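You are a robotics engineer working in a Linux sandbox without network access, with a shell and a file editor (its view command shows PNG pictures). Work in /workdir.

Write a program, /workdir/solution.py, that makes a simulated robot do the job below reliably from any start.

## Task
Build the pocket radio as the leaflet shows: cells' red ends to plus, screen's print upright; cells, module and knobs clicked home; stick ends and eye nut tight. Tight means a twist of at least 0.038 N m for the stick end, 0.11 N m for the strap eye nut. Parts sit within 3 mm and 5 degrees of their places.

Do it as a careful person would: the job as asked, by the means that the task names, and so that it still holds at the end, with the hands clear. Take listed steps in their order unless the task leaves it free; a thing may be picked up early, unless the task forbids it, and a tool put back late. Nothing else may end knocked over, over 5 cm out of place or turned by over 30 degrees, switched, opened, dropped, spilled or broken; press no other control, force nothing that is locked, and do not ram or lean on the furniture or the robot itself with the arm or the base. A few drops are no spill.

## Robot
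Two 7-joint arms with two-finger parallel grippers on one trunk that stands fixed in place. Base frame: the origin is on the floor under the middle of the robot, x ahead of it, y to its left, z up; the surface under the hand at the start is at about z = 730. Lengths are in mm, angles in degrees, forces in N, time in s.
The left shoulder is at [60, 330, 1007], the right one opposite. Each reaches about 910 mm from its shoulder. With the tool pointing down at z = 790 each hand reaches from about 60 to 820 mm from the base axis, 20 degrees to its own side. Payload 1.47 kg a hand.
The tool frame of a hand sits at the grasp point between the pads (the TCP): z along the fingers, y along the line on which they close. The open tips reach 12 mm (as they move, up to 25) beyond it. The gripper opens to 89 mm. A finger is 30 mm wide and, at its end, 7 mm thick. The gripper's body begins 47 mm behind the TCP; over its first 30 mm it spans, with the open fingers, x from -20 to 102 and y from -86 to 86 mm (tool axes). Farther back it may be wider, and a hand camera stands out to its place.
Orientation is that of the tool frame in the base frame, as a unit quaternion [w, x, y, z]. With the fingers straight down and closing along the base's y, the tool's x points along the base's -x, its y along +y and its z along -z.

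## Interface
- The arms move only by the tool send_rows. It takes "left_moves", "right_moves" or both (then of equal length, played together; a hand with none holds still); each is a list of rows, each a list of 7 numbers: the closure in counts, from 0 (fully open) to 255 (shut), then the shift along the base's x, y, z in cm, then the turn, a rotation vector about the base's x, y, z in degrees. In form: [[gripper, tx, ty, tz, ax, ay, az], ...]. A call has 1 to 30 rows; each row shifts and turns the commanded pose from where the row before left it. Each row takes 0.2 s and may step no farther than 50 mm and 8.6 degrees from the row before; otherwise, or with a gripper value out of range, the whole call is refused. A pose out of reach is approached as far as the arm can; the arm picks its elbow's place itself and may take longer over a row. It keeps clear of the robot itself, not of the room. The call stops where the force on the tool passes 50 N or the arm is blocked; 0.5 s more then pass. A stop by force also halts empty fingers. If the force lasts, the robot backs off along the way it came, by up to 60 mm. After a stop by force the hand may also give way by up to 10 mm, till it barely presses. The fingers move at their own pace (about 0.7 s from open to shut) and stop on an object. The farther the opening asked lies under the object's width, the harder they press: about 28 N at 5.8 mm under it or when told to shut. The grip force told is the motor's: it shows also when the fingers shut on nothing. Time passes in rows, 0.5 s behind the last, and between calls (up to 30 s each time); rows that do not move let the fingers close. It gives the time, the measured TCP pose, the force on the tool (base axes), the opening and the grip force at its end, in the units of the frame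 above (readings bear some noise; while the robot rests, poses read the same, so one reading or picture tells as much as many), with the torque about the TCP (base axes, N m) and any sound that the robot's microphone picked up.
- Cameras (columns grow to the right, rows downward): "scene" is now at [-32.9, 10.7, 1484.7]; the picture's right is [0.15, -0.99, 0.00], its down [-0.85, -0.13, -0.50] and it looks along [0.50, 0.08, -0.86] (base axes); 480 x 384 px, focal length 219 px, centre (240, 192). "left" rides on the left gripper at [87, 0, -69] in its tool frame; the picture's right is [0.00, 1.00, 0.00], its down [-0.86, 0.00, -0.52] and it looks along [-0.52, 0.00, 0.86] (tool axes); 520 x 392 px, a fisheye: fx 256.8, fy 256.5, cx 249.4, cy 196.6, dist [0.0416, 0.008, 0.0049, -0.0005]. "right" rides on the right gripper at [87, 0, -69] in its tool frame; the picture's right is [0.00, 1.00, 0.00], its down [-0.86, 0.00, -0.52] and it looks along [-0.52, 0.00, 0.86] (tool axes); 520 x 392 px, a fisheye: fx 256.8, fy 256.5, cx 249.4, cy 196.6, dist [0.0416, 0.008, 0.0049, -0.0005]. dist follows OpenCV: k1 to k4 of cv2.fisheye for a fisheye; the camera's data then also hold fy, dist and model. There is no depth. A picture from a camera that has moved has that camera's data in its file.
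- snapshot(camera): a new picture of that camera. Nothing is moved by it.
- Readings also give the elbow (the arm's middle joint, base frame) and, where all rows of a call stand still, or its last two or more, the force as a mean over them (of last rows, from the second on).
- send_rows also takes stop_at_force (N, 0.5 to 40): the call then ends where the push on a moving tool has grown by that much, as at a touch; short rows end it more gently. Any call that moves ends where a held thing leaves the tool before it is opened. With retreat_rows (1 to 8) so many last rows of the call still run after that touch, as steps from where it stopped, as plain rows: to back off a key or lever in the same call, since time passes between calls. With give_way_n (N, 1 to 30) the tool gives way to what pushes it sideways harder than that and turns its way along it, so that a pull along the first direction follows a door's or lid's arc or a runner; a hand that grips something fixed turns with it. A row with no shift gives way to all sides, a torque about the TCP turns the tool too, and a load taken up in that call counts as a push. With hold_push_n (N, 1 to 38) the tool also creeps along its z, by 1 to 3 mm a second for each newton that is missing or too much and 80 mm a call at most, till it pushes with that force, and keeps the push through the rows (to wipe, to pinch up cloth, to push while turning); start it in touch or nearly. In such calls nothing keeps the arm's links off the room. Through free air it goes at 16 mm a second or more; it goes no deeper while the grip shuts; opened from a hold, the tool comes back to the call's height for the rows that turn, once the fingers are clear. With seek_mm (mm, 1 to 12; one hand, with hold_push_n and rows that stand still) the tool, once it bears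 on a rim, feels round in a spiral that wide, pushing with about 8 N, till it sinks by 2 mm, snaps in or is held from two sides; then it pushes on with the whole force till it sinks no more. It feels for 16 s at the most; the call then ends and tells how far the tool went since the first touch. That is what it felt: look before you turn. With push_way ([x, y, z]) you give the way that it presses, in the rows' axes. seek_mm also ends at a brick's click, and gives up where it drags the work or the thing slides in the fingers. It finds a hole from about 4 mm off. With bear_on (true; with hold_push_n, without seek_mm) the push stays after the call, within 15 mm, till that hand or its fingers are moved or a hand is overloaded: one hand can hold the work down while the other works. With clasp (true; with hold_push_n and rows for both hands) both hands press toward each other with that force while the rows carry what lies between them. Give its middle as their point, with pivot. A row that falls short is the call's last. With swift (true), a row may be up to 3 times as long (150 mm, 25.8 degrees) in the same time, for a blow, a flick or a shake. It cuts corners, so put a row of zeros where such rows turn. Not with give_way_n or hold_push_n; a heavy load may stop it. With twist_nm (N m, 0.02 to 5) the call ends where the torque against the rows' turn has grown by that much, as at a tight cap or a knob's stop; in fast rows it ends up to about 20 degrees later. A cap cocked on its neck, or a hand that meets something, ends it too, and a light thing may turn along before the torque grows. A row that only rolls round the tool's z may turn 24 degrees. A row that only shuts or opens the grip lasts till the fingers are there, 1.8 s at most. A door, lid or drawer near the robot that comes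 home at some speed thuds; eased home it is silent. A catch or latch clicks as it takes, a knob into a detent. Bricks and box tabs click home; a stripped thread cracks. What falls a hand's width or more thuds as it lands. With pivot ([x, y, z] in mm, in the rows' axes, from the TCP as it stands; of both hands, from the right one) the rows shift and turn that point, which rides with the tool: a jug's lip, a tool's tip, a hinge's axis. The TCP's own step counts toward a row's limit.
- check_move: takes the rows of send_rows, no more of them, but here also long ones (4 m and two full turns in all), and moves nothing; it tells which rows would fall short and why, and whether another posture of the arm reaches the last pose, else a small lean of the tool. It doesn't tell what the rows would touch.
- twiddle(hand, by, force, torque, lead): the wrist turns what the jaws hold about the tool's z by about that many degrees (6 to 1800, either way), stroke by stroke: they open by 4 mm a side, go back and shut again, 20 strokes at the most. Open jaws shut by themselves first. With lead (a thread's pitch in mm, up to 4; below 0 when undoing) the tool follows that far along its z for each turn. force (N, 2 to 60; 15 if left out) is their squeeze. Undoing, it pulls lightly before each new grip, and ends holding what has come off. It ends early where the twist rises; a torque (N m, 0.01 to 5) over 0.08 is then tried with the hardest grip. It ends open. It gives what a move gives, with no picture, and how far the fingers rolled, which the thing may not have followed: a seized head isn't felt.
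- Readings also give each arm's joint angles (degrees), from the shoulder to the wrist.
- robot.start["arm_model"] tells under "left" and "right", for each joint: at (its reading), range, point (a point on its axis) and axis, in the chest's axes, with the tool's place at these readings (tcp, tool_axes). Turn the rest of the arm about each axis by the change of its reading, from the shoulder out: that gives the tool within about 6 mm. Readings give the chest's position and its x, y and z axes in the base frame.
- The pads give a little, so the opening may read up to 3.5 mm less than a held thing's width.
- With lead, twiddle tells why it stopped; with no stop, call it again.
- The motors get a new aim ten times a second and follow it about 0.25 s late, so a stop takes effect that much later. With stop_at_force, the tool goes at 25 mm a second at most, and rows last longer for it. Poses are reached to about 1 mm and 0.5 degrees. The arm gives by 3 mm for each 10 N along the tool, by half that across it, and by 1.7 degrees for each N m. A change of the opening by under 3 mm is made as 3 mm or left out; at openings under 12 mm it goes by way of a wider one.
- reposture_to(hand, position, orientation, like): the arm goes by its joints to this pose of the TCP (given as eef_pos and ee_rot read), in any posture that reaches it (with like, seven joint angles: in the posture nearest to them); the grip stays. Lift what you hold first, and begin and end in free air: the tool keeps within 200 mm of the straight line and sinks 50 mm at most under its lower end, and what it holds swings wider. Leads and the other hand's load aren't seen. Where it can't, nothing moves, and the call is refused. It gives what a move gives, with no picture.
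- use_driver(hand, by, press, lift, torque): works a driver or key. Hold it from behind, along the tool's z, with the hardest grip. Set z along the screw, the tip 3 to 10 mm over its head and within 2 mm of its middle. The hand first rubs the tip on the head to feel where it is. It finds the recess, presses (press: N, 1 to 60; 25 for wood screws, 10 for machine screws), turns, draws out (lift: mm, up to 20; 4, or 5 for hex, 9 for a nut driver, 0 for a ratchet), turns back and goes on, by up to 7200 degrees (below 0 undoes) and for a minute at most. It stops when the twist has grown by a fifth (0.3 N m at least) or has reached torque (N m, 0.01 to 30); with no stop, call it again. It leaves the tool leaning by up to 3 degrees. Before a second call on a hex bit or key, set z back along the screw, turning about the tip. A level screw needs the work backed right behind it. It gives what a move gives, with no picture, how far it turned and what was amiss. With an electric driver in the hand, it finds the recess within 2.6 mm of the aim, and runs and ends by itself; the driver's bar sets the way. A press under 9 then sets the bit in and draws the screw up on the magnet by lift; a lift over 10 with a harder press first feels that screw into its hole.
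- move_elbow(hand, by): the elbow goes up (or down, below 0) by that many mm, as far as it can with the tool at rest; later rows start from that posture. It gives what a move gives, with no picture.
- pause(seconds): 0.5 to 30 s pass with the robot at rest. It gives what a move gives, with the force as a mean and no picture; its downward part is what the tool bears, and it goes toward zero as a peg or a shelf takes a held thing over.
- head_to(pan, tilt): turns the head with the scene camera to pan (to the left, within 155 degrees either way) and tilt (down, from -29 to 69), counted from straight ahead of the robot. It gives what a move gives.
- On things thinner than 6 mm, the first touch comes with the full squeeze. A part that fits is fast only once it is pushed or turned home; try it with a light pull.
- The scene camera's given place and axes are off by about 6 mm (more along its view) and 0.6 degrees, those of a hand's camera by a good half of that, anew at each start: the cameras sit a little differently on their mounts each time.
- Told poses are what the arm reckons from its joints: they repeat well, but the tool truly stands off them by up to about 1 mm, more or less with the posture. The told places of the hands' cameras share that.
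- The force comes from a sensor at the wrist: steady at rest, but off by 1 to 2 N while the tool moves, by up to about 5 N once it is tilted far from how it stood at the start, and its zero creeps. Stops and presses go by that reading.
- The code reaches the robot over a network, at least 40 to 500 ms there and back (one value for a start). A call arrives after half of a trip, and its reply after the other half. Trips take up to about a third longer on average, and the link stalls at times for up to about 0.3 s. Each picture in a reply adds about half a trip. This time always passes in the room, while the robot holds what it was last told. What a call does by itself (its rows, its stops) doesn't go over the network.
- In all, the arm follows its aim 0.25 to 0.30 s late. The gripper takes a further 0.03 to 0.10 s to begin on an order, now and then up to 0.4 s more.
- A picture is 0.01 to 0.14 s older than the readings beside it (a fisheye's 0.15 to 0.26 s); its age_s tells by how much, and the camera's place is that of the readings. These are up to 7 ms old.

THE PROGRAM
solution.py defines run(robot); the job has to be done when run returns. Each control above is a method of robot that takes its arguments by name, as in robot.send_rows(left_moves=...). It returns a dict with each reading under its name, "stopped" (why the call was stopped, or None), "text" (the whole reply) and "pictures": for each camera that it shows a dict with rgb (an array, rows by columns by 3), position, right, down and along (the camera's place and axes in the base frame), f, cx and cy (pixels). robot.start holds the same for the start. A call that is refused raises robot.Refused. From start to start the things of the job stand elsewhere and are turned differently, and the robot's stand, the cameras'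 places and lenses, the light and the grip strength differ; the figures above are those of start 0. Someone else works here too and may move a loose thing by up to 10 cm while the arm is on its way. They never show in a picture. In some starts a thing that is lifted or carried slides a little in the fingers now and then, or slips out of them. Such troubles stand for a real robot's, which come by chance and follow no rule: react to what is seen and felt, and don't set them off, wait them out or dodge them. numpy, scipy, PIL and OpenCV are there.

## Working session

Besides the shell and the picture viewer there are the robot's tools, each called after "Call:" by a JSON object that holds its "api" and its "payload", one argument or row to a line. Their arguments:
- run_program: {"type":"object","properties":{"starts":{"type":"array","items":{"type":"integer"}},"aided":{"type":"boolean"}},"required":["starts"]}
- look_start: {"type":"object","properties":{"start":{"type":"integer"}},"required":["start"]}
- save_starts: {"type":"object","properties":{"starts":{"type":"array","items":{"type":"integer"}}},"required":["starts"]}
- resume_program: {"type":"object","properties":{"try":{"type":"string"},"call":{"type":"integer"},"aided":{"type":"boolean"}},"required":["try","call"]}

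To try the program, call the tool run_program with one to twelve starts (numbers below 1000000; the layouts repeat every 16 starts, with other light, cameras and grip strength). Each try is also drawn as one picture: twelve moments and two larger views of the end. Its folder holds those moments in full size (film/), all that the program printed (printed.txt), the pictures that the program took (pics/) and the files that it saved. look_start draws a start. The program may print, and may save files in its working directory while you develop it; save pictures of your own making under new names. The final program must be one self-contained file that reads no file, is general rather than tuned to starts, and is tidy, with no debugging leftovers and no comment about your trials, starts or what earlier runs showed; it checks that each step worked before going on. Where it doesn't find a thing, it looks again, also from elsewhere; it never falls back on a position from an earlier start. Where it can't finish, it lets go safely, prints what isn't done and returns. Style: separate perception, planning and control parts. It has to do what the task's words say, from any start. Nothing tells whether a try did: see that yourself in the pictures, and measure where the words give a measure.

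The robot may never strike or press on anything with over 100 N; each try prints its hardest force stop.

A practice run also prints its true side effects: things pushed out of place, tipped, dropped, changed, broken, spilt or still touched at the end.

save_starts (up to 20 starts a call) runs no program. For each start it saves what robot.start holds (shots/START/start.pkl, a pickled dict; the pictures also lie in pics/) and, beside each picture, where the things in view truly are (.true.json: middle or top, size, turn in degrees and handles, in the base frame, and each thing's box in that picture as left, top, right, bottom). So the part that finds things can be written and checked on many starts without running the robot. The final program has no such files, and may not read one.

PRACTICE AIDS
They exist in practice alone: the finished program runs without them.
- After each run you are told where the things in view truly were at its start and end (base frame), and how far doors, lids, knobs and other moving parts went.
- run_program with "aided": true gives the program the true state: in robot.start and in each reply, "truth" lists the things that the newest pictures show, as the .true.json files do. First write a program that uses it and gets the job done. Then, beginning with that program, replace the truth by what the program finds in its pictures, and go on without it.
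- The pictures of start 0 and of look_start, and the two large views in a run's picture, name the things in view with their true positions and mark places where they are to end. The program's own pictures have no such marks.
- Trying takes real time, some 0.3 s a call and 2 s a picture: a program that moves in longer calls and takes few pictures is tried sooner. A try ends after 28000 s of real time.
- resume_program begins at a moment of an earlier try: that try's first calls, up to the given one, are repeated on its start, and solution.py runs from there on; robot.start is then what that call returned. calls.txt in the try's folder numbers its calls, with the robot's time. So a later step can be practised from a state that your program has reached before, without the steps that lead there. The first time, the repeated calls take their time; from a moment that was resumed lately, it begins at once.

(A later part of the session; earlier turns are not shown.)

```bash
cd /workdir; cat src/h_grasp.py
```

```text
def stands(thing):
    return thing.pose[2, 2] > 0.85


def is_round(thing):
    return thing.kind.symmetry == ROUND


def fingertips_at(pose, width):
    """The tool's pose when the middle of its fingertips is at the pose."""
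    return pose @ shift(z=-finger_reach(width))


def building_grasps(thing):
    """Tool poses and widths by which a standing part can go straight into the radio."""
    turns = range(0, 360, min(thing.kind.symmetry, 180))
    return [(fingertips_at(thing.pose @ shift(*place) @ turn(Z, yaw + extra) @ DOWN, width), width)
            for place, yaw, width in thing.kind.grips for extra in turns if stands(thing)]


def level_directions(thing):
    """The level directions along which the jaws can take a part."""
    if is_round(thing) and abs(thing.pose[2, 2]) > 0.85:
        return [turn(Z, yaw)[:3, 0] for yaw in range(0, 360, 45)]
    axes = thing.pose[:3, :3].T
    first = axes[2] if abs(axes[2, 2]) < 0.85 else axes[1]
    return [turn(Z, heading(first) + yaw)[:3, 0] for yaw in range(0, 360, 90)]


def tipping_grasps(thing):
    """Grasps from which a quarter turn stands a lying part up, or lays down one that is on its head.

    The end that is to go down juts out beside the fingers, and the camera is on the other side.
    """
    if stands(thing):
        return []
    low, on_head, grasps = thing.points()[:, 2].min(), thing.pose[2, 2] < -0.85, []
    pieces = [Thing(handle, thing.pose) for handle in thing.kind.handles if not on_head] or [thing]
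    for piece, way in itertools.product(pieces, level_directions(thing)[:None if on_head else 1]):
        points = piece.points()
        width, axis = np.ptp(points @ np.cross(Z, way)), way if on_head else thing.pose[:3, 2]
        lean = TIP_LEAN + 12 * min(axis[2], 0)
        for height in {low, max(points[:, 2].max() - 17, low)}:
            corner = np.r_[piece.middle[:2], height + 5.9 - 20 * np.sin(np.radians(lean))]
            corner += way * ((points @ axis).min() + 6.5 - corner @ axis) / (way @ axis)
            pose = shift(*corner) @ turn(Z, heading(way) + 180) @ turn(Y, lean) @ DOWN @ shift(10, 0, 5)
            grasps.append((fingertips_at(pose, width), width))
    return [grasp for grasp in grasps if grasp[1] < 70]


def closed_on(thing, tips):
    """The grasp with the jaws centred on what lies between the fingertips; None if they stay over its widest place."""
    points = thing.points()
    x, y, z = apply(inverse(tips), points).T
    beside = np.abs(x) < 14
    held, holdable = y[beside & (z < -3)], y[beside & (points[:, 2] > points[:, 2].min() + 5.5)]
    if min(len(held), len(holdable)) < 4 or not np.ptp(holdable) - 0.6 < np.ptp(held) < 70:
        return None
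    low, high = np.percentile(y[beside & (z < 0)], (0, 100))
    return fingertips_at(tips @ shift(y=(low + high) / 2), high - low), high - low


def grasps_from_above(thing, yaws, leans):
    low, high = np.percentile(apply(thing.pose, thing.shape.solids[0].corners)[:, 2], (0, 100))
    heights, grasps = {max(height, low + 2) for height in (low, high - 12, high - 7)}, []
    for way in level_directions(thing):
        most = np.clip(np.ptp(thing.points() @ way) / 2, 12, 24)
        for yaw, lean, offset, height in itertools.product(yaws, leans, (0, -0.6, 0.6, -1, 1), heights):
            tips = shift(*thing.middle[:2], height + abs(lean) / 6) @ turn(Z, heading(way) + yaw) @ shift(most * offset)
            grasps.append(closed_on(thing, tips @ DOWN @ turn(Y, lean)))
    return [grasp for grasp in grasps if grasp]


def carrying_grasps(thing):
    """Grasps that only serve to bring a part to a better place."""
    level = levelled(thing)
    return building_grasps(thing) + [(thing.pose @ level.back @ tool, width)
                                     for tool, width in grasps_from_above(level, [0], [0])]


def awkward_grasps(thing):
    """More carrying grasps, for a part that lies hemmed in or far away."""
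    return grasps_from_above(thing, (0, -15, 15), (0, -15, 15))


def skewed_grasps(thing):
    """Carrying grasps in which the closing jaws turn the part a good deal."""
    return grasps_from_above(thing, (-30, 30, 45), (0, -15, 15))


GRASP_FAMILIES = tipping_grasps, carrying_grasps, awkward_grasps, skewed_grasps


@dataclasses.dataclass(eq=False)
class Plan:
    """How one arm takes a part and where the tool then goes: to the seat if it builds, else to a better place."""

    arm: Arm
    thing: Thing
    pick: np.ndarray
    width: float
    opening: float
    cost: float
    end: np.ndarray = None
    builds: bool = False

    def hover(self):
        """The pose from which the open fingers go straight down over the part."""
        nearest = apply(inverse(self.pick), self.thing.points())[:, 2].min()
        return self.pick @ shift(z=nearest - finger_reach(self.opening) - 10)


class Planner:
    """Chooses arm, grasp and destination. After failures it is given some chance, so that it tries other ways."""

    def __init__(self, world, arms):
        self.world, self.arms = world, arms
        self.active, self.chance, self.failed = None, 0.0, []
        self.random = np.random.default_rng(0)

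    def jitter(self):
        return self.chance * self.random.random()

    def plan(self, thing, step):
        """The best next move for a part, or None."""
        others = self.world.others(thing)
        moves = (self.moving(thing, grasps_of, step, others) for grasps_of in GRASP_FAMILIES)
        return self.building(thing, step, others) or next(filter(None, moves), None)

    def sketch(self, thing, step):
        """How a part would probably be taken, without thinking the move through; or None."""
        others = self.world.others(thing)
        picks = (plan for grasps_of in GRASP_FAMILIES[:3] for plan in self.picks(thing, grasps_of(thing), others, self.arms))
        return self.building(thing, step, others) or next(picks, None)

    def has_failed(self, plan):
        """Whether the fingers have already been put to the same places in vain."""
        offsets = [inverse(plan.pick) @ other.pick for other in self.failed if plan.opening > other.opening - 5]
        return any(norm(offset[:3, 3]) < 3 and np.abs(np.diag(offset)).min() > 0.98 for offset in offsets)

    def strain(self, arm, tool):
        """A cost for working near the limits of an arm."""
        return (max(abs(arm.polar(tool[:3, 3])[0] - 470) - 170, 0) + max(abs(arm.wrist_angle(tool)) - 140, 0)
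                + 0.5 * max(-arm.sign * tool[1, 3], 0))

    def reaches(self, arm, tool):
        """Whether the arm gets to the pose from above, with its wrist clear of bench, leaflet and trunk."""
        joints = arm.posture(tool) if arm.sign * tool[1, 3] > -220 else None
        if joints is None or arm.posture(raised(tool)) is None:
            return False
        forearm = np.linspace(*arm.forward(joints)[1][[3, 5]], 5)
        return (forearm[:, 2].min() > BOARD_Z + 100 and self.world.surroundings.clearance(forearm).min() > 55
                and norm(apply(tool, (0, 0, -250))[:2]) > 262 - self.chance / 4)

    def room(self, tool, opening, others):
        """How far the hand stays from other things; below zero if it meets one or the ground."""
        if hand_at(shift(z=1.5) @ tool, opening).gap(self.world.floor, 2) < 1.8:
            return -1.0
        return hand_at(tool, opening).gap([self.world.surroundings, *self.world.near(tool[:3, 3], others, 130)], 8)

    def picks(self, thing, grasps, others, arms):
        """The plans for taking a part that have room and are within reach, the best first."""
        plans = []
        for tool, width in grasps:
            for margin in (14, 10, 7):
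                plan = Plan(None, thing, tool, width, width + margin, 0)
                room = -1 if self.has_failed(plan) else self.room(tool, plan.opening, others)
                if room > 1.5 and min(self.room(tool, width, others), self.room(plan.hover(), plan.opening, others)) > 1:
                    tip = apply(tool, (0, 0, finger_reach(width))) - thing.middle
                    cost = (12 * (14 - margin) + 12 * (8 - room) + 2 * norm(tip[:2]) + 10 * tip[2]
                            + 2 * norm(swing(-Z, tool[:3, 2])) + 8 * is_round(thing) * (width - thing.kind.grips[0][2]))
                    plans += [dataclasses.replace(plan, arm=arm, cost=cost + self.strain(arm, tool) + self.jitter()
                                                  + 30 * (arm is not self.active)) for arm in arms]
                    break
        return (plan for plan in sorted(plans, key=lambda plan: plan.cost)[:150] if self.reaches(plan.arm, plan.pick))

    def leads(self, plan, end):
        """Whether the arm gets from the pick to the end pose, past the leaflet."""
        arm = plan.arm
        if not self.reaches(arm, end):
            return False
        path = arm.path(raised(plan.pick), arm.posture(plan.pick)[6], raised(end), arm.posture(end)[6])
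        return all(hand_at(tool, plan.width).gap([self.world.surroundings], 5) > 2 for tool in path[::2])

    def builders(self, step):
        """The arms that can work at the step's seat."""
        tip = self.world.seat(step) @ shift(*step.kind.grips[0][0])
        return [arm for arm in self.arms if arm.polar(tip[:3, 3])[0] < 709 and arm.sign * tip[1, 3] > -220]

    def building(self, thing, step, others):
        """A plan that takes the part straight to its seat."""
        for plan in self.picks(thing, building_grasps(thing), others, self.builders(step)):
            ends = [end for end, width in building_grasps(thing.at(self.world.seat(step)))
                    if width == plan.width and self.same_hold(plan, thing.at(self.world.seat(step)), end)]
            wrist = plan.arm.wrist_angle
            ends.sort(key=lambda end: self.strain(plan.arm, end) + 0.1 * abs(wrist(end) - wrist(plan.pick)) + self.jitter())
            for end in ends:
                if hand_at(end, plan.opening).gap([self.world.surroundings], 5) > 2 and self.leads(plan, end):
                    return dataclasses.replace(plan, end=end, builds=True)
        return None

    @staticmethod
    def same_hold(plan, seated, end):
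        """Whether the part, held as in the plan, lies rightly in its seat with the fingers where they have room."""
        carried = seated.back @ end @ inverse(plan.pick) @ plan.thing.pose
        closing = (seated.back @ end)[:3, 1]
        return (norm(carried[:3, 3]) < 1 and abs(wrapped(heading(carried[:3, 1]) - 90, seated.kind.symmetry)) < 2
                and (is_round(seated) or any(abs(closing @ turn(Z, yaw)[:3, 1]) > 0.99 for _, yaw, _ in seated.kind.grips)))

    def moving(self, thing, grasps_of, step, others):
        """A plan that sets the part down where the next move is possible, if one is found in good time."""
        plans = list(itertools.islice(self.picks(thing, grasps_of(thing), others, self.arms), 4))
        for plan in plans:
            deadline = time.process_time() + THINKING_TIME / len(plans)
            for end, landed in self.set_downs(plan, self.spots(plan, step, others), grasps_of is tipping_grasps):
                if (landed.gap([self.world.jig, *others], 9) > 8 and self.room(end, plan.opening, others) > 4
                        and self.leads(plan, end) and self.leads_on(landed, step, others)):
                    return dataclasses.replace(plan, end=end)
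                if time.process_time() > deadline:
                    break
        return None

    def leads_on(self, thing, step, others):
        if stands(thing):
            return self.building(thing, step, others) is not None
        return any(self.picks(thing, tipping_grasps(thing), others, self.arms))

    def spots(self, plan, step, others):
        """Some free places on the board that both the carrying and a building arm reach, the best first."""
        world, radius = self.world, plan.thing.shape.radius
        local = np.array([(x, y, 1.5) for x in range(-160, 91, 15) for y in range(-290, 291, 15)])
        spots = apply(world.site, local)
        room = np.min([thing.clearance(spots * (1, 1, 0) + (0, 0, z)) for thing in [world.jig, world.strips, *others]
                       for z in (BOARD_Z + 1.5, BOARD_Z + 6)], 0, initial=radius + 35,
                      where=np.arange(2 * len(others) + 4)[:, None] != 3)
        room = np.minimum(room, 15 + (np.array([150, 320]) - np.abs(local[:, :2] + (35, 0))).min(1))
        stretch = [np.maximum(np.abs(norm((spots - arm.points[0])[:, :2]) - 460) - 120, 0)
                   + np.maximum(-arm.sign * spots[:, 1] - 100, 0) for arm in [plan.arm, *self.builders(step)]]
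        cost = (stretch[0] + np.min(stretch[1:], 0, initial=1e3) - 6 * room + 0.1 * norm(spots - plan.thing.middle)
                + self.chance * self.random.random(len(spots)))
        chosen = []
        for spot in spots[cost.argsort()]:
            if len(chosen) < 8 and all(norm(spot - other) > 40 for other in chosen):
                chosen.append(spot)
        return chosen

    def set_downs(self, plan, spots, tipping):
        """Tool poses that set the held part on the spots, each with the part as it will then lie."""
        arm, thing = plan.arm, plan.thing
        held = inverse(plan.pick) @ thing.pose
        if tipping:
            choices = [(spot, turn(Z, arm.polar(spot)[1] + arm.sign * yaw) @ turn(Y, STAND_LEAN) @ DOWN @ held)
                       for spot in spots for yaw in (88, 72, 105)]
        else:
            square = heading(level_directions(thing)[0])
            yaws = sorted(np.arange(0, 360, 30) - square, key=lambda yaw: abs(wrapped(yaw)) + self.jitter())
            attitudes = [levelled(thing).pose] + [thing.pose] * (not is_level(thing))
            choices = [(spot, turn(Z, yaw) @ attitude) for some in (yaws[:4], yaws[4:])
                       for spot in spots for attitude in attitudes for yaw in some]
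        for spot, pose in choices:
            lowered = self.world.on_ground(thing.at(pose), spot)
            yield lowered.pose @ inverse(held), self.world.dropped(lowered)

    def looker(self, thing, step):
        """The arm that should look at a part: the one that is likely to take it."""
        plan = self.sketch(thing, step)
        return plan.arm if plan else min(self.arms, key=lambda arm: arm.polar(thing.middle)[0])

    def look_pose(self, arm, place, height, twist, lean=0.0):
        """A pose over the place, or as near to it as the arm gets, with the camera turned by the twist."""
        distance, bearing = arm.polar(place)
        for most in range(700, 560, -20):
            tool = arm.pose_at(np.clip(distance, 250, most), bearing, height, bearing + arm.sign * twist) @ turn(Y, lean)
            if arm.posture(tool) is not None and hand_at(tool, WIDEST).gap([self.world.surroundings], 5) > 2:
                break
        return tool

    def face_look_pose(self, arm, thing):
        """A pose from which the camera sees the part's telling face from low down, or None."""
        face = telling_face(thing)
        for distance in (52, 75, 100):
            tool = shift(*face[:3, 3]) @ turn(Z, heading(-face[:3, 2])) @ turn(Y, -15) @ DOWN @ shift(z=-distance)
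            if self.room(tool, WIDEST, self.world.radio + self.world.loose) > 4 and self.reaches(arm, tool):
                return tool
        return None

    def survey_poses(self, arm):
        """Poses from which the camera covers the arm's half of the work area."""
        for x, y in ((30, 110), (-130, 110), (-130, 330), (30, 330)):
            place = apply(self.world.site, (x, arm.sign * y, 0)) + self.chance * self.random.uniform(-0.3, 0.3, 3)
            yield self.look_pose(arm, place, 895, 20 + 0.3 * self.jitter(), 15)


def seated(thing, seat):
    """The pose in the seat that is nearest to the part's, where its symmetry leaves a choice."""
    period = 1e-6 if is_round(thing) else thing.kind.symmetry
    level = nudged(thing.pose, np.r_[0, 0, 0, swing(thing.pose[:3, 2], seat[:3, 2])])
    yaw = heading((inverse(seat) @ level)[:3, 0])
    return seat @ turn(Z, yaw - wrapped(yaw, period))


def misfit(thing, seat):
    """How far a part is beside and above its seat, and by what angle it is turned out of it."""
    offset = thing.pose[:3, 3] - seat[:3, 3]
    return norm(offset[:2]), offset[2], norm(turn_between(seated(thing, seat), thing.pose))
```

```bash
cd /workdir; cat src/a_geometry.py src/b_models.py src/b_models2.py src/b_models3.py src/b_models4.py
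```

```text
"""Builds the pocket radio from the parts that lie around its jig.

Lengths are in mm and angles in degrees; a pose is a 4 x 4 matrix. The file has five parts:
geometry, models of the things, perception, planning, and control with the job's steps.
"""
import contextlib
import dataclasses
import functools
import itertools
import time

import cv2
import numpy as np
from scipy.optimize import least_squares
from scipy.spatial.transform import Rotation

# ======================================================================================
# Geometry
# ======================================================================================

X, Y, Z = np.eye(3)


def shift(x=0.0, y=0.0, z=0.0):
    pose = np.eye(4)
    pose[:3, 3] = x, y, z
    return pose


def turn(axis, angle=1.0):
    """A turn about the origin; the axis's length multiplies the angle."""
    pose = np.eye(4)
    pose[:3, :3] = cv2.Rodrigues(np.radians(angle) * np.asarray(axis, float))[0]
    return pose


def inverse(pose):
    return np.linalg.inv(pose)


def apply(pose, points):
    return np.asarray(points, float) @ pose[:3, :3].T + pose[:3, 3]


def placed(pose, position):
    """The same orientation at another position."""
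    moved = pose.copy()
    moved[:3, 3] = position
    return moved


def nudged(pose, step, about=None):
    """The pose after a shift step[:3] and a turn step[3:] about a point, both in the outer axes."""
    about = pose[:3, 3] if about is None else about
    return shift(*(about + step[:3])) @ turn(step[3:]) @ shift(*-about) @ pose


def turn_between(start, end):
    """The rotation vector, in the outer axes, that leads from one orientation to the other."""
    return Rotation.from_matrix(end[:3, :3] @ start[:3, :3].T).as_rotvec(degrees=True)


def swing(start, end):
    """The rotation vector of the shortest turn from one direction to the other."""
    axis = np.cross(start, end)
    return unit(axis) * np.degrees(np.arctan2(norm(axis), np.dot(start, end)))


def norm(vectors):
    return np.linalg.norm(vectors, axis=-1)


def unit(vectors):
    return vectors / np.maximum(norm(vectors), 1e-9)[..., None]


def heading(vector):
    return np.degrees(np.arctan2(vector[1], vector[0]))


def wrapped(angle, period=360.0):
    return (angle + period / 2) % period - period / 2


# ======================================================================================
# Models of the things
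# ======================================================================================

BENCH_Z = 730.0
BOARD_Z = 741.0

# The shell's frame has its origin under the shell's middle, on the board; x points to the gimbals' side.
# A floor mark: its place, its bars and the window around it (half sizes), and the colour mix that shows it.
PLUS = [(5.6, 1.5), (1.5, 5.6)], (6.7, 6.7), (0, 1, 0)
MINUS = [(1.5, 5.6)], (4, 7.4), (0, 1, 0)
FLOOR_MARKS = [((-42.0, 25.5, 3.2), *PLUS), ((-42.0, -49.5, 3.2), *PLUS),
               ((-42.0, 50.65, 3.2), *MINUS), ((-42.0, -24.35, 3.2), *MINUS),
               ((29.3, 43.9, 3.2), [(2.4, 17.75)], (6.7, 20), (1, 0, -1)),
               ((29.3, -44.05, 3.2), [(4.0, 17.75)], (6.7, 20), (-1, 0, 1))]


def disc(diameter, x=0.0, y=0.0):
    angles = np.linspace(0, 2 * np.pi, 24 if diameter > 10 else 12, endpoint=False)
    return np.c_[x + diameter / 2 * np.cos(angles), y + diameter / 2 * np.sin(angles)]


def oblong(length, width, x=0.0, y=0.0, corner=0.0):
    angles = np.radians([0, 30, 60, 90] if corner else [45])
    return np.array([(x + sx * (length / 2 - corner) + corner * np.cos(a + k * np.pi / 2),
                      y + sy * (width / 2 - corner) + corner * np.sin(a + k * np.pi / 2))
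                     for k, (sx, sy) in enumerate(((1, 1), (-1, 1), (-1, -1), (1, -1))) for a in angles])


def spaced(length, spacing):
    """Evenly spread fractions of a length, about the spacing apart."""
    count = max(1, int(length / spacing + 0.63))
    return (np.arange(count) + 0.5) / count


class Prism:
    """A convex outline drawn out along z; with no height, it is a print or a hole in a surface."""

    def __init__(self, outline, low, high, colour=None, pose=np.eye(4), edged=True):
        self.outline, self.low, self.high = outline, low, high
        self.colour, self.pose, self.edged = colour, pose, edged
        self.sides = np.c_[np.roll(outline, -1, 0) - outline, np.zeros(len(outline))]
        self.outward = unit(np.cross(self.sides, Z))
        normals = np.vstack([self.outward, Z, -Z]) @ pose[:3, :3].T
        offsets = np.r_[(self.outward[:, :2] * outline).sum(1), high, -low] + normals @ pose[:3, 3]
        self.planes = np.c_[normals, -offsets]
        self.corners = apply(pose, [(*point, z) for z in (low, high) for point in outline])

    def clearance(self, points):
        """How far the points lie outside; below zero inside."""
        return (points @ self.planes[:, :3].T + self.planes[:, 3]).max(-1)

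    def edges(self, spacing):
        """Points on the edges, each with its direction and the normals of the two faces that meet there."""
        found = []
        for i, (corner, side, out) in enumerate(zip(self.outline, self.sides, self.outward)):
            for fraction in spaced(norm(side), spacing):
                point = corner + fraction * side[:2]
                found.append([(*point, self.high), side / spacing * spaced(norm(side), spacing)[0] * 2,
                              out if self.high > self.low else -Z, Z])
                if self.high > self.low:
                    found.append([(*point, self.low), found[-1][1], out, -Z])
            if self.high - self.low > 2.5:
                for fraction in spaced(self.high - self.low, spacing):
                    found.append([(*corner, self.low + fraction * (self.high - self.low)), Z, out, self.outward[i - 1]])
        found = np.array(found) @ self.pose[:3, :3].T
        found[:, 0] += self.pose[:3, 3]
        return found

    def skin(self, spacing):
        """Points spread over the faces, each with its normal."""
        least, size = self.outline.min(0), np.ptp(self.outline, axis=0)
        caps = [least + size * fractions for fractions in itertools.product(*(spaced(s, spacing) for s in size))]
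        caps = [point for point in caps if ((point - self.outline) * self.outward[:, :2]).sum(1).max() < -0.8]
        found = [[(*point, self.high), Z] for point in caps]
        if self.high > self.low:
            found += [[(*point, self.low), -Z] for point in caps]
        if self.high - self.low > 2.5:
            ends = np.cumsum(norm(self.sides))
            for along in spaced(ends[-1], spacing) * ends[-1]:
                i = np.searchsorted(ends, along)
                point = self.outline[i] + self.sides[i, :2] * (1 - (ends[i] - along) / norm(self.sides[i]))
                found += [[(*point, self.low + fraction * (self.high - self.low)), self.outward[i]]
                          for fraction in spaced(self.high - self.low, spacing)]
        found = np.reshape(found, (-1, 2, 3)) @ self.pose[:3, :3].T
        found[:, 0] += self.pose[:3, 3]
        return found


class Shape:
    """A thing made of prisms, with the sample points by which it is fitted to pictures."""

    def __init__(self, prisms, spacing=None):
        self.solids = [prism for prism in prisms if prism.high > prism.low]
        self.planes = np.vstack([solid.planes for solid in self.solids])
        self.firsts = np.cumsum([0] + [len(solid.planes) for solid in self.solids[:-1]])
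        self.corners = np.vstack([solid.corners for solid in self.solids])
        self.middle = (self.corners.min(0) + self.corners.max(0)) / 2
        self.radius = norm(self.corners - self.middle).max()
        self.points = np.vstack([self.corners, *(solid.corners.mean(0) for solid in self.solids)])
        if spacing:
            self.edges = np.vstack([prism.edges(spacing) for prism in prisms if prism.edged])
            self.points = np.vstack([self.points, self.edges[:, 0]])
            skin, colours = [np.zeros((0, 2, 3))], []
            for i, prism in enumerate(prisms):
                if prism.colour:
                    points = prism.skin(1.4 * spacing)
                    for cover in prisms[i + 1:]:
                        points = points[cover.clearance(points[:, 0] + 0.3 * points[:, 1]) > 0.8]
                    skin.append(points)
                    colours += [prism.colour] * len(points)
            self.skin, self.colours = np.vstack(skin), np.array(colours)

    def clearance(self, points):
        return np.min([solid.clearance(points) for solid in self.solids], 0)

    def first_hits(self, starts, ends, inset=0.0):
        """At what fraction of each stretch the shape begins, or infinity if the stretch misses it."""
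        start = starts @ self.planes[:, :3].T + self.planes[:, 3] + inset
        rate = (ends - starts) @ self.planes[:, :3].T
        crossing = -start / np.where(np.abs(rate) < 1e-9, 1e-9, rate)
        enter = np.maximum(np.maximum.reduceat(np.where(rate <= -1e-9, crossing, 0.0), self.firsts, 1), 0)
        leave = np.minimum(np.minimum.reduceat(np.where(rate > -1e-9, crossing, 1.0), self.firsts, 1), 1)
        return np.where(enter < leave, enter, np.inf).min(1)


class Thing:
    """A shape at a pose. A part also has its kind and a score for how well the pictures bore it out."""

    def __init__(self, shape, pose, kind=None, score=0.0):
        self.shape, self.pose, self.kind, self.score = shape, pose, kind, score
        self.back = inverse(pose)
        self.middle = apply(pose, shape.middle)

    def at(self, pose):
        return Thing(self.shape, pose, self.kind, self.score)

    def points(self):
        return apply(self.pose, self.shape.points)

    def clearance(self, points):
        return self.shape.clearance(apply(self.back, points))

    def hides(self, points, eye):
        return self.shape.first_hits(apply(self.back, points), apply(self.back, eye), 0.15) < 1

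    def top(self, points):
        """The thing's height over each point; that of the bench where it isn't there."""
        low, high = (apply(self.back, points * (1, 1, 0) + (0, 0, z)) for z in (BENCH_Z, BENCH_Z + 100))
        return BENCH_Z + 100 * np.maximum(1 - self.shape.first_hits(high, low), 0)

    def gap(self, others, most=30.0):
        """The smallest distance to the other things, up to a limit; below zero where they overlap."""
        own = self.points()
        for other in others:
            close = own[norm(own - other.middle) < other.shape.radius + most]
            if len(close):
                most = min(most, other.clearance(close).min(), self.clearance(other.points()).min())
        return most


# The hand, in the tool's frame.
DOWN = turn(Y, 180)
WIDEST = 88.8
PALM = Prism(oblong(46, 172, 3), -150, -47)
WRIST = Prism(disc(92), -250, -110)
HAND_CAMERA = Prism(oblong(76, 90, 64), -110, -47)
CAMERA_IN_TOOL = shift(87, 0, -69) @ turn(Z, 90) @ turn(X, -31.11)


def finger_reach(opening):
    """How far the fingertips stand beyond the TCP."""
    return np.interp(opening, [0, 8, 19, 33, 47, 68, 89], [24.6, 25.2, 25.4, 24.8, 23.3, 19.0, 12.1])


def finger_prisms(opening):
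    """The two fingers with their links."""
    tip, half = finger_reach(opening), opening / 2
    return [prism for side in (1, -1) for prism in (
        Prism(oblong(30, 40, 0, tip - 20, corner=5), -half * side - 3.5 * (side + 1), -half * side - 3.5 * (side - 1),
              pose=turn(X, 90)),
        Prism(oblong(20, 12, 0, side * (half + 6)), tip - 40, tip - 7),
        Prism(oblong(36, 20, 0, side * (half + 11)), -50, tip - 38),
        Prism(oblong(28, 42, 0, side * (half + 22)), -50, tip - 52))]


@functools.lru_cache(None)
def hand_shape(opening):
    return Shape([*finger_prisms(opening), PALM, WRIST, HAND_CAMERA], 8)

SIDES = (1, -1)
ALONG_Y = turn(X, -90)

# Things that stay where they are, in the shell's frame.
BACK_SHELL = Shape([Prism(oblong(130, 158, corner=12), 0, 7.5, "dark"), Prism(disc(4.7, 9), 30, 53.5, "steel")], 4)
JIG = Shape([Prism(outline, 0, 6.5) for a in SIDES for b in SIDES
             for outline in (oblong(6, 36, 68.8 * a, 68 * b), oblong(36, 6, 53.8 * a, 83 * b))])
STRIPS = Shape([Prism(oblong(3.6, 44, x, y), 0, 3) for x in (-125.5, -104.5) for y in (165.4, 265.4)]
               + [Prism(oblong(30, 7.6, -30, y), 0, 6.3) for y in (-185, -245)], 5)
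BOARD = Shape([Prism(oblong(300, 640, -35), -30, 0)])
BENCH = Shape([Prism(oblong(1000, 1500, 230, 290), -60, BENCH_Z - BOARD_Z)])
WORK_AREA = (-22, 25, 0), (220, 455)
MAT_LINES = [((-205, 0, -11), (-205, 330 * side, -11)) for side in SIDES] + [
    ((-200, 350 * side, -11), (120, 350 * side, -11)) for side in SIDES]
LEAFLET_PLAY = 50.0
SURROUNDINGS = Shape([Prism(oblong(400, 500, 200), -50, 330, pose=shift(148, -50, -11) @ turn(Y, 26)),
                      Prism(oblong(90, 110, 195, 315), -11, 16), Prism(oblong(400, 400, 180, 715), -11, 5)])

# The parts, each in a frame that lies as the shell's once the part is in its place.
CELL = Shape([Prism(disc(18.3), -22.1, 32.3, "green", ALONG_Y), Prism(disc(18.3), -31.3, -22.1, "red", ALONG_Y),
              Prism(disc(6), -32.4, -31.3, None, ALONG_Y, edged=False)], 3)
MODULE = Shape([Prism(oblong(33.2, 23.2), 0, 24.7, "brass")], 3)
SCREEN = Shape([Prism(oblong(21.8, 108), 0, 1.0, "board"), Prism(oblong(21.3, 51.8), 1.0, 12.7, "dark"),
                Prism(oblong(16.5, 46.6), 12.7, 12.7, "display"), Prism(oblong(7.9, 9.7, 0, -15), 12.7, 12.7, "dark")]
               + [prism for side in SIDES for prism in (
                   Prism(oblong(11, 11, 0, 44 * side), 1.0, 7.7, "steel"),
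                   Prism(disc(5.5, 0, 44 * side), 7.7, 25.3, "steel"),
                   Prism(disc(4.4, 0, 32 * side), 1.0, 1.0))], 3)
SHAFTS = tuple(Shape([Prism(disc(5.5, 0, 44 * side), 13.5, 25.3)]) for side in SIDES)
FACE_SHELL = Shape([Prism(oblong(129.8, 157.8, corner=11.2), 0, 25.9, "white"),
                    Prism(oblong(16.6, 47.6, -12), 25.9, 25.9),
                    Prism(oblong(42, 29, 24.5, corner=4), 25.9, 38, "grey"),
                    Prism(disc(10, 34), 38, 38, "white"), Prism(disc(6.8, 9), 38, 38)]
                   + [Prism(disc(size, x, 44 * side), 25.9, 25.9)
                      for side in SIDES for size, x in ((39.4, 29), (8.5, -12))], 6)
KNOB = Shape([Prism(disc(15.6), 0, 12.4, "orange")], 2)
STICK_END = Shape([Prism(disc(12.5), 0, 17.5, "steel")], 2)
EYE_NUT = Shape([Prism(disc(16.4), 0, 10.1, "brass"), Prism(disc(14, 0, 16.8), -1.4, 1.4, "brass", turn(X, 90))]
                + [Prism(disc(8.6, 0, 16.8), z, z, None, turn(X, 90)) for z in (-1.4, 1.4)], 2)


def gimbal_shape(colour):
    return Shape([Prism(oblong(45.9, 45.9, corner=3), 0, 26.2, "dark"), Prism(disc(38.2), 26.2, 30.6, colour),
                  Prism(disc(31.1), 30.6, 30.6, "dark"), Prism(disc(7), 30.6, 39, None, edged=False),
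                  Prism(disc(3.8), 39, 48, "steel")]
                 + [Prism(disc(3.8, 19 * a, 19 * b), 26.8, 26.8) for a in SIDES for b in SIDES], 4)


# Colours against the board's wood, as log(red / green), log(blue / green) and log brightness: mean and spread.
COLOURS = {"wood": ((0.0, 0.0, -0.03), (0.03, 0.04, 0.2)), "mat": ((-0.32, 0.16, -0.12), (0.055, 0.045, 0.25)),
           "red": ((0.85, 0.12, -0.6), (0.3, 0.12, 0.45)), "green": ((-0.78, -0.35, -0.4), (0.2, 0.13, 0.33)),
           "blue": ((-0.55, 0.75, -0.65), (0.15, 0.18, 0.55)), "orange": ((0.38, -0.36, -0.33), (0.12, 0.19, 0.37)),
           "brass": ((0.06, -0.4, -0.35), (0.1, 0.22, 0.4)), "white": ((-0.14, 0.24, 0.4), (0.04, 0.055, 0.2)),
           "grey": ((-0.13, 0.25, -0.32), (0.04, 0.06, 0.25)), "steel": ((-0.11, 0.2, 0.0), (0.06, 0.08, 0.35)),
           "display": ((-0.2, 0.15, 0.22), (0.045, 0.06, 0.16)), "board": ((-0.52, -0.04, -0.75), (0.19, 0.11, 0.33)),
           "dark": ((-0.1, 0.19, -0.95), (0.13, 0.16, 0.4))}

UPRIGHT = np.eye(4)
LYING = turn(Y, 90)
ROUND = 30


@dataclasses.dataclass(eq=False)
class Kind:
    """A sort of part.

    colours, blob: what gives it away in a picture, and the width of that patch.
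    sure: the score from which a fit counts as the part.
    rests: the orientations in which it can lie, each with the turn about the vertical after which it looks the same.
    symmetry: the turn about its own z after which it fits its seat again.
    grips: the ways to hold it that leave room for the fingers in the radio, each as the place of the
        fingertips' middle, the turn of the jaws about z, and the width.
    bore: the diameter of a hole that alone tells its bottom from its top.
    ribbed: whether ribs alone tell its top from its other sides.
    handles: the pieces by which it is stood up, if it is too wide for the jaws as a whole.
    """

    name: str
    shape: Shape
    colours: tuple
    blob: int
    sure: float
    rests: list
    symmetry: int
    grips: list
    bore: float = 0.0
    ribbed: bool = False
    handles: tuple = ()


def gimbal_kind(name, colour):
    return Kind(name, gimbal_shape(colour), (colour, "dark"), 22, 0.45, [(UPRIGHT, 90), (LYING, 360)], 90,
                [((0, 0, 18), 90, 46)])


# From the largest to the smallest.
KINDS = {kind.name: kind for kind in (
    Kind("face shell", FACE_SHELL, ("white",), 60, 0.45, [(UPRIGHT, 360)], 360,
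         [((24.5, 0, 28), 90, 46), ((24.5, 0, 29), 0, 30)]),
    Kind("screen board", SCREEN, ("display", "board"), 26, 0.42, [(turn(Y, roll), 360) for roll in (0, 92, -92)], 360,
         [((0, y, z), 90, 21.3) for y in (-20, 20) for z in (3.5, 6.5)], handles=SHAFTS),
    gimbal_kind("pitch gimbal", "blue"),
    gimbal_kind("throttle gimbal", "red"),
    Kind("cell", CELL, ("green",), 18, 0.45, [(UPRIGHT, 360)], 360, [((0, 0, -5), 90, 18.3)]),
    Kind("link module", MODULE, ("brass",), 15, 0.42, [(UPRIGHT, 180), (LYING, 180)], 180,
         [((0, 0, 12), 0, 23.5)], ribbed=True),
    Kind("eye nut", EYE_NUT, ("brass",), 8, 0.47,
         [(LYING @ turn(Z, roll), 360) for roll in (0, 60, 120)] + [(turn(Y, 115) @ turn(Z, 90), 360), (UPRIGHT, 180)],
         ROUND, [((0, 0, 2.5), 0, 16.4)]),
    Kind("knob", KNOB, ("orange",), 7, 0.42, [(UPRIGHT, 0), (LYING, 180)], ROUND,
         [((0, 0, 2.5), 0, 15.8)], bore=6.0),
    Kind("stick end", STICK_END, ("steel",), 7, 0.47, [(LYING, 180), (UPRIGHT, 0)], ROUND,
         [((0, 0, 5), 0, 12.5)], bore=3.8))}


@dataclasses.dataclass(eq=False)
class Step:
    """One part's way into the radio.

    seat: where its origin ends, in the shell's frame.
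    rim: how high over the seat it can first hit something.
    caught: from how high over the seat it is guided, and may be pushed or turned home.
    push: the force that clicks it home. thread: the pitch and the twist that makes it tight.
    """

    name: str
    kind: Kind
    seat: tuple
    rim: float
    caught: float
    push: float = 0.0
    thread: tuple = ()


# In the leaflet's order.
STEPS = (
    Step("left cell", KINDS["cell"], (-42, 38.3, 14), 14, 9, push=22),
    Step("right cell", KINDS["cell"], (-42, -37.8, 14), 14, 9, push=22),
    Step("link module", KINDS["link module"], (35.5, 0, 3), 10, 5.5, push=26),
    Step("screen board", KINDS["screen board"], (-12, 0, 18), 9, 2.2),
    Step("throttle gimbal", KINDS["throttle gimbal"], (29, 44, 3), 12, 2.2),
    Step("pitch gimbal", KINDS["pitch gimbal"], (29, -44, 3), 12, 2.2),
    Step("face shell", KINDS["face shell"], (0, 0, 8), 24, 2.0),
    Step("eye nut", KINDS["eye nut"], (9, 0, 46), 8, 6.6, thread=(0.8, 0.16)),
    Step("left knob", KINDS["knob"], (-12, 44, 36), 8, 5.2, push=24),
    Step("right knob", KINDS["knob"], (-12, -44, 36), 8, 5.2, push=24),
    Step("left stick end", KINDS["stick end"], (29, 44, 44), 8, 5.2, thread=(0.7, 0.06)),
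    Step("right stick end", KINDS["stick end"], (29, -44, 44), 8, 5.2, thread=(0.7, 0.06)))
```

```bash
cd /workdir; cat src/c_view.py src/d_calib.py src/e_fit.py
```

```text
# ======================================================================================
# Perception
# ======================================================================================

class View:
    """One picture with the pose of its camera and, for a hand's camera, of the tool."""

    def __init__(self, picture, tool_position=None, opening=0.0, mount=CAMERA_IN_TOOL):
        self.rgb = np.asarray(picture["rgb"], np.float32)
        self.focal = np.array([picture["f"], picture.get("fy", picture["f"])])
        self.centre = np.array([picture["cx"], picture["cy"]])
        self.distortion = picture.get("dist")
        self.camera = np.eye(4)
        self.camera[:3] = np.transpose([picture[key] for key in ("right", "down", "along", "position")])
        self.tensors = {0: edge_tensor(self.rgb)}
        self.tints, self.ground, self.likeness = None, None, {}
        if tool_position is not None:
            self.tool = placed(self.camera @ inverse(CAMERA_IN_TOOL), tool_position)
            self.camera = self.tool @ mount
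            self.gripper = Thing(Shape([PALM, *finger_prisms(opening)]), self.tool)

    def project(self, points, camera=None):
        local = apply(inverse(self.camera if camera is None else camera), points)
        if self.distortion is None:
            return self.centre + self.focal * local[..., :2] / np.maximum(local[..., 2:], 1.0)
        radius = norm(local[..., :2]) + 1e-9
        angle = np.arctan2(radius, local[..., 2])
        bent = angle * np.polyval([*self.distortion[::-1], 1.0], angle ** 2)
        return self.centre + self.focal * local[..., :2] * (bent / radius)[..., None]

    def scale_at(self, point):
        """Pixels for each mm at that point."""
        return self.focal[0] / norm(point - self.camera[:3, 3])

    def tensor(self, blur=0):
        """The edge tensor, smeared over so many pixels for a rough search."""
        if blur not in self.tensors:
            self.tensors[blur] = cv2.GaussianBlur(self.tensors[0], (0, 0), blur) * np.hypot(1, blur)
        return self.tensors[blur]

    def balance(self, site):
        """Takes the board's wood nearby as the measure for all colours, since glare and shade vary."""
        spots = apply(site, [(x, y, 0) for x in range(-180, 111, 8) for y in range(-312, 313, 8)
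                             if abs(x) > 75 or abs(y) > 90])
        pixels = self.project(spots[in_sight(self, spots)])
        if len(pixels) < 60:
            pixels = np.mgrid[60:460:8, 20:200:8].reshape(2, -1).T
        logs = np.log(cv2.GaussianBlur(self.rgb, (0, 0), 0.7) + 10)
        colours = sample(logs, pixels[None])[0]
        warmth = colours[:, 0] - colours[:, 2]
        woody = (colours[:, 0] > colours[:, 1]) & (colours[:, 1] > colours[:, 2] + 0.09)
        woody &= warmth > 0.53 * np.percentile(np.r_[warmth[woody], 0], 80)
        woody |= woody.sum() < 40
        usual = np.median(colours[woody], 0)
        woody &= np.abs(colours - usual).max(1) < 0.45
        sums = np.zeros((len(logs) // 8 + 1, logs.shape[1] // 8 + 1, 4), np.float32)
        np.add.at(sums, tuple(pixels[woody, ::-1].astype(int).T // 8), np.c_[colours - usual, woody][woody])
        sums = cv2.resize(cv2.GaussianBlur(sums, (0, 0), 4), logs.shape[1::-1])
        logs -= usual + sums[..., :3] / (sums[..., 3:] + 0.01)
        self.tints = logs @ np.float32([[1, 0, 1 / 3], [-1, -1, 1 / 3], [0, 1, 1 / 3]])
        self.ground = self.density(*COLOURS["wood"]) + self.density(*COLOURS["mat"]) + 2.0
        for ends in MAT_LINES:
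            spots = apply(site, np.linspace(*ends, 40))
            spots = spots[in_sight(self, spots)]
            if len(spots) > 8:
                mat = np.median(sample(self.tints, self.project(spots)[None])[0], 0)
                if mat[0] < -0.18 and mat[2] > -0.6:
                    self.ground += 0.4 * self.density(mat, COLOURS["mat"][1])

    def density(self, mean, spread):
        mean, spread = np.float32([mean, spread])
        return np.exp(-0.5 * (((self.tints - mean) / spread) ** 2).sum(2)) / spread.prod()

    def colour(self, name):
        """Per pixel, from 0 to 1, how much more it looks like this colour than like the ground."""
        if name not in self.likeness:
            own = self.density(*COLOURS[name])
            self.likeness[name] = own / (own + self.ground)
        return self.likeness[name]

    def flattened(self, frame, half, scale, image=None):
        """The picture laid on the frame's xy plane: rows run along its x, columns along its y."""
        xs, ys = (np.arange(-round(h * scale), round(h * scale) + 1) / scale for h in half)
        points = apply(frame, np.stack(np.broadcast_arrays(xs[:, None], ys[None], 0.0), -1))
        return sample(self.rgb if image is None else image, self.project(points))


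def sample(image, pixels):
    pixels = np.asarray(pixels, np.float32)
    return cv2.remap(image, pixels[..., 0], pixels[..., 1], cv2.INTER_LINEAR)


def peak(response):
    """The highest value of a response map and its place, from the map's middle, finer than a cell."""
    cell = np.array(np.unravel_index(response.argmax(), response.shape))
    place = cell - (np.array(response.shape) - 1) / 2
    if (cell == 0).any() or (cell == np.array(response.shape) - 1).any():
        return -1.0, place
    for axis, step in enumerate(np.eye(2, dtype=int)):
        before, top, after = (response[tuple(cell + k * step)] for k in (-1, 0, 1))
        place[axis] += 0.5 * (before - after) / min(before - 2 * top + after, -1e-9)
    return float(response.max()), place


def find_shell(view, guess, half):
    """The dark back shell on its light board, within a window around the guess: its pose and a score."""
    template = np.ones((91, 105), np.float32)
    template[12:-12, 12:-12] = 0
    best = -1.0, guess
    for yaw in range(-30, 31, 5):
        frame = guess @ turn(Z, yaw)
        patch = view.flattened(frame @ shift(z=6), np.add(half, (90, 104)), 0.5) @ np.float32([1, 0, -0.7])
        patch = np.log(np.maximum(patch, 0) + 25)
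        contrast = cv2.matchTemplate(patch, template, cv2.TM_CCOEFF) / template.var() / template.size
        score, offset = peak(cv2.matchTemplate(patch, template, cv2.TM_CCOEFF_NORMED) * np.tanh(np.abs(contrast) * 2))
        best = max(best, (score, frame @ shift(*2 * offset)), key=lambda match: match[0])
    return best[::-1]


def mark_template(bars, half, scale):
    """A picture of a mark that is made of centred bars, each given by its half sizes."""
    xs, ys = (np.abs(np.arange(-round(h * scale), round(h * scale) + 1)) for h in half)
    ink = [np.outer(np.clip(a * scale - xs + 0.5, 0, 1), np.clip(b * scale - ys + 0.5, 0, 1)) for a, b in bars]
    return cv2.GaussianBlur(np.max(ink, 0).astype(np.float32), (0, 0), 0.45 * scale)


def match_mark(view, shell, mark, reach, scale=3):
    """How well a floor mark fits at each offset from the place where the shell's pose puts it."""
    place, bars, half, tint = mark
    patch = view.flattened(shell @ shift(*place), np.add(half, reach), scale) @ np.float32(tint)
    if sum(tint) == 0:
        patch = cv2.GaussianBlur(patch - np.median(patch), (0, 0), 0.5 * scale)
        patch = np.maximum(patch - 0.15 * patch.max(), 0)
    return cv2.matchTemplate(patch, mark_template(bars, half, scale), cv2.TM_CCOEFF_NORMED)


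def see_marks(view, shell, reach):
    """The floor marks that the view shows, as places on the shell and their pixels."""
    joint = sum(np.maximum(match_mark(view, shell, mark, reach, 1.5), 0) ** 2 for mark in FLOOR_MARKS)
    shell = shell @ shift(*peak(joint)[1] / 1.5)
    places, pixels = [], []
    for mark in FLOOR_MARKS:
        score, offset = peak(match_mark(view, shell, mark, 3))
        if score > 0.72:
            places.append(mark[0])
            pixels.append(view.project(apply(shell @ shift(*offset / 3), mark[0])))
    return np.reshape(places, (-1, 3)), np.reshape(pixels, (-1, 2))


def calibrate(views, shell):
    """Fits a hand camera's mount and the back shell's pose to the floor marks in several views.

    Returns the mount, the shell's pose and how many marks bear them out.
    """
    def unpack(x):
        return nudged(CAMERA_IN_TOOL, x[:6]), shell @ shift(x[6], x[7]) @ turn(Z, x[8])

    def misses(x):
        mount, pose = unpack(x)
        slack = x[9:].reshape(-1, 6)
        return np.concatenate([view.project(apply(pose, places), nudged(view.tool, give) @ mount) - pixels
                               for view, give, (places, pixels) in zip(views, slack, seen)])

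    spread = np.r_[[5.0] * 3, [0.6] * 3, 50, 50, 10, np.tile([0.35] * 3 + [0.06] * 3, len(views))]
    x = np.zeros(len(spread))
    for reach in (22, 4):
        seen = [see_marks(view, unpack(x)[1], reach) for view in views]
        x = least_squares(lambda x: np.r_[misses(x).ravel() / 0.2, x / spread], x, loss="soft_l1", x_scale=spread).x
        for view in views:
            view.camera = view.tool @ unpack(x)[0]
    return *unpack(x), int((norm(misses(x)) < 0.6).sum())


def edge_tensor(rgb):
    """Per pixel, how strongly the colour changes in each direction, apart from the local brightness."""
    mixed = rgb @ np.float32([[0.33, 1.1, 0.0], [0.34, -1.1, 1.0], [0.33, 0.0, -1.0]])
    mixed = cv2.GaussianBlur(mixed, (0, 0), 0.6)
    level = cv2.GaussianBlur(mixed[..., 0], (0, 0), 7)[..., None] + 25
    gx, gy = (cv2.Sobel(mixed, cv2.CV_32F, *order, ksize=3, scale=1 / 8) / level for order in ((1, 0), (0, 1)))
    return np.dstack([(gx * gx).sum(2), (gx * gy).sum(2), (gy * gy).sum(2)])


def edge_strength(tensor, pixels, normals):
    """The strength of edges that run square to the normals; pixels is (points, samples, 2)."""
    xx, xy, yy = np.moveaxis(sample(tensor, pixels), -1, 0)
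    nx, ny = normals.astype(np.float32).T[..., None]
    across = xx * nx * nx + 2 * xy * nx * ny + yy * ny * ny
    return np.sqrt(np.maximum(2 * across - xx - yy, 0))


def in_sight(view, points, blockers=()):
    """Which points lie in the picture and are not hidden by the gripper or the blockers."""
    pixels = view.project(points)
    height, width = view.rgb.shape[:2]
    seen = ((pixels > 4) & (pixels < (width - 5, height - 5))).all(1) & (norm(pixels - view.centre) < 290)
    for thing in [*blockers, view.gripper]:
        seen[seen] = ~thing.hides(points[seen], view.camera[:3, 3])
    return seen


def outline_in(view, thing, blockers=()):
    """The thing's visible edge points, with their pixels, their normals in the picture and their weights."""
    point, tangent, first, second = np.moveaxis(thing.shape.edges, 1, 0)
    sight = unit(apply(thing.back, view.camera[:3, 3]) - point)
    facing = np.sort([(sight * first).sum(1), (sight * second).sum(1)], 0)
    rim = (facing[0] <= 0) & (facing[1] > 0)
    crease = (facing[0] > 0) & ((first * second).sum(1) < 0.5)
    chosen = np.flatnonzero(rim | crease)
    chosen = chosen[in_sight(view, apply(thing.pose, point[chosen]), [thing, *blockers])]
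    points = apply(thing.pose, point[chosen])
    pixels = view.project(points)
    along = view.project(apply(thing.pose, point[chosen] + tangent[chosen])) - pixels
    return points, pixels, unit(along) @ [[0, 1], [-1, 0]], norm(along) * np.where(rim[chosen], 1.0, 0.5)


def edge_offsets(view, pixels, normals, reach):
    """How far along each normal the likeliest edge lies, and how clear it is, from 0 to 1."""
    steps = np.arange(-reach - 0.5, reach + 0.6, 0.5)
    profile = edge_strength(view.tensor(), pixels[:, None] + steps[:, None] * normals[:, None], normals)
    before, here, after = profile[:, :-2], profile[:, 1:-1], profile[:, 2:]
    merit = np.sqrt(here) * np.exp(-(steps[1:-1] / reach) ** 2) * (here > before) * (here >= after)
    best = np.arange(len(pixels)), merit.argmax(1)
    bend = np.minimum(before - 2 * here + after, -1e-9)[best]
    offsets = steps[1:-1][best[1]] + 0.25 * np.clip((before - after)[best] / bend, -1, 1)
    return offsets, np.tanh(here[best] / 0.06) ** 2 * (merit[best] > 0)


def refine(thing, views, frame, spread, blockers=(), reaches=(4, 3, 2, 1.5)):
    """The thing, moved until its edges lie on those of the views, with its score.

    The spread tells how far its pose may be off, in shifts and turns along the frame's axes.
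    """
    axes = np.kron(np.eye(2), frame[:3, :3])
    about, start, step = frame[:3, 3], thing.pose, np.zeros(6)
    for reach in reaches:
        slopes, offsets, weights = [np.zeros((0, 6))], [], []
        for view in views:
            points, pixels, normals, weight = outline_in(view, thing, blockers)
            if len(points):
                offset, clarity = edge_offsets(view, pixels, normals, reach)
                pull = np.transpose([((view.project(points + 0.1 * axis) - pixels) * normals).sum(1) * 10
                                     for axis in (X, Y, Z)])
                slopes.append(np.c_[pull, np.radians(np.cross(points - about, pull))] @ axes)
                offsets += [*offset]
                weights += [*(weight * clarity)]
        slopes, offsets, change = np.vstack(slopes), np.array(offsets), np.zeros(6)
        for _ in range(4):
            trust = weights / (1 + ((offsets - slopes @ change) / (0.35 * reach)) ** 2)
            change = np.linalg.solve((slopes.T * trust) @ slopes + np.diag(np.power(spread, -2.0)),
                                     (slopes.T * trust) @ offsets - step * np.power(spread, -2.0))
        step += change
        thing = thing.at(nudged(start, axes @ step, about))
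    thing.score = agreement(thing, views, blockers)[0]
    return thing


def slides_in(view, thing, shifts):
    return view.project(thing.middle + shifts) - view.project(thing.middle)


def colour_samples(thing, views, blockers=(), shifts=np.zeros((1, 3))):
    """For each of the thing's colours, how much its visible spots look like it at each shift of the pose."""
    shape, samples = thing.shape, {}
    skin, outward = apply(thing.pose, shape.skin[:, 0]), shape.skin[:, 1] @ thing.pose[:3, :3].T
    for view in views:
        chosen = np.flatnonzero((unit(view.camera[:3, 3] - skin) * outward).sum(1) > 0.25)
        chosen = chosen[in_sight(view, skin[chosen], [thing, *blockers])]
        for name in set(shape.colours[chosen]):
            pixels = view.project(skin[chosen[shape.colours[chosen] == name]])[:, None] + slides_in(view, thing, shifts)
            samples.setdefault(name, []).append(sample(view.colour(name), pixels))
    return {name: np.vstack(parts) for name, parts in samples.items()}


def agreement(thing, views, blockers=(), shifts=np.zeros((1, 3)), slack=0.0):
    """How well the views bear out the thing's edges and colours at each shift of its pose, from 0 to 1."""
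    edges, most = np.zeros(len(shifts)), 5.0
    for view in views:
        _, pixels, normals, weights = outline_in(view, thing, blockers)
        if len(pixels):
            tensor = view.tensor(round(0.5 * slack * view.scale_at(thing.middle)))
            strengths = edge_strength(tensor, pixels[:, None] + slides_in(view, thing, shifts), normals)
            edges, most = edges + weights @ np.tanh(strengths / 0.06), most + weights.sum()
    colours = list(colour_samples(thing, views, blockers, shifts).values())
    if not colours:
        return np.zeros(len(shifts))
    return 0.6 * edges / most + 0.4 * np.average([c.mean(0) for c in colours], 0, [len(c) ** 0.5 for c in colours])
```

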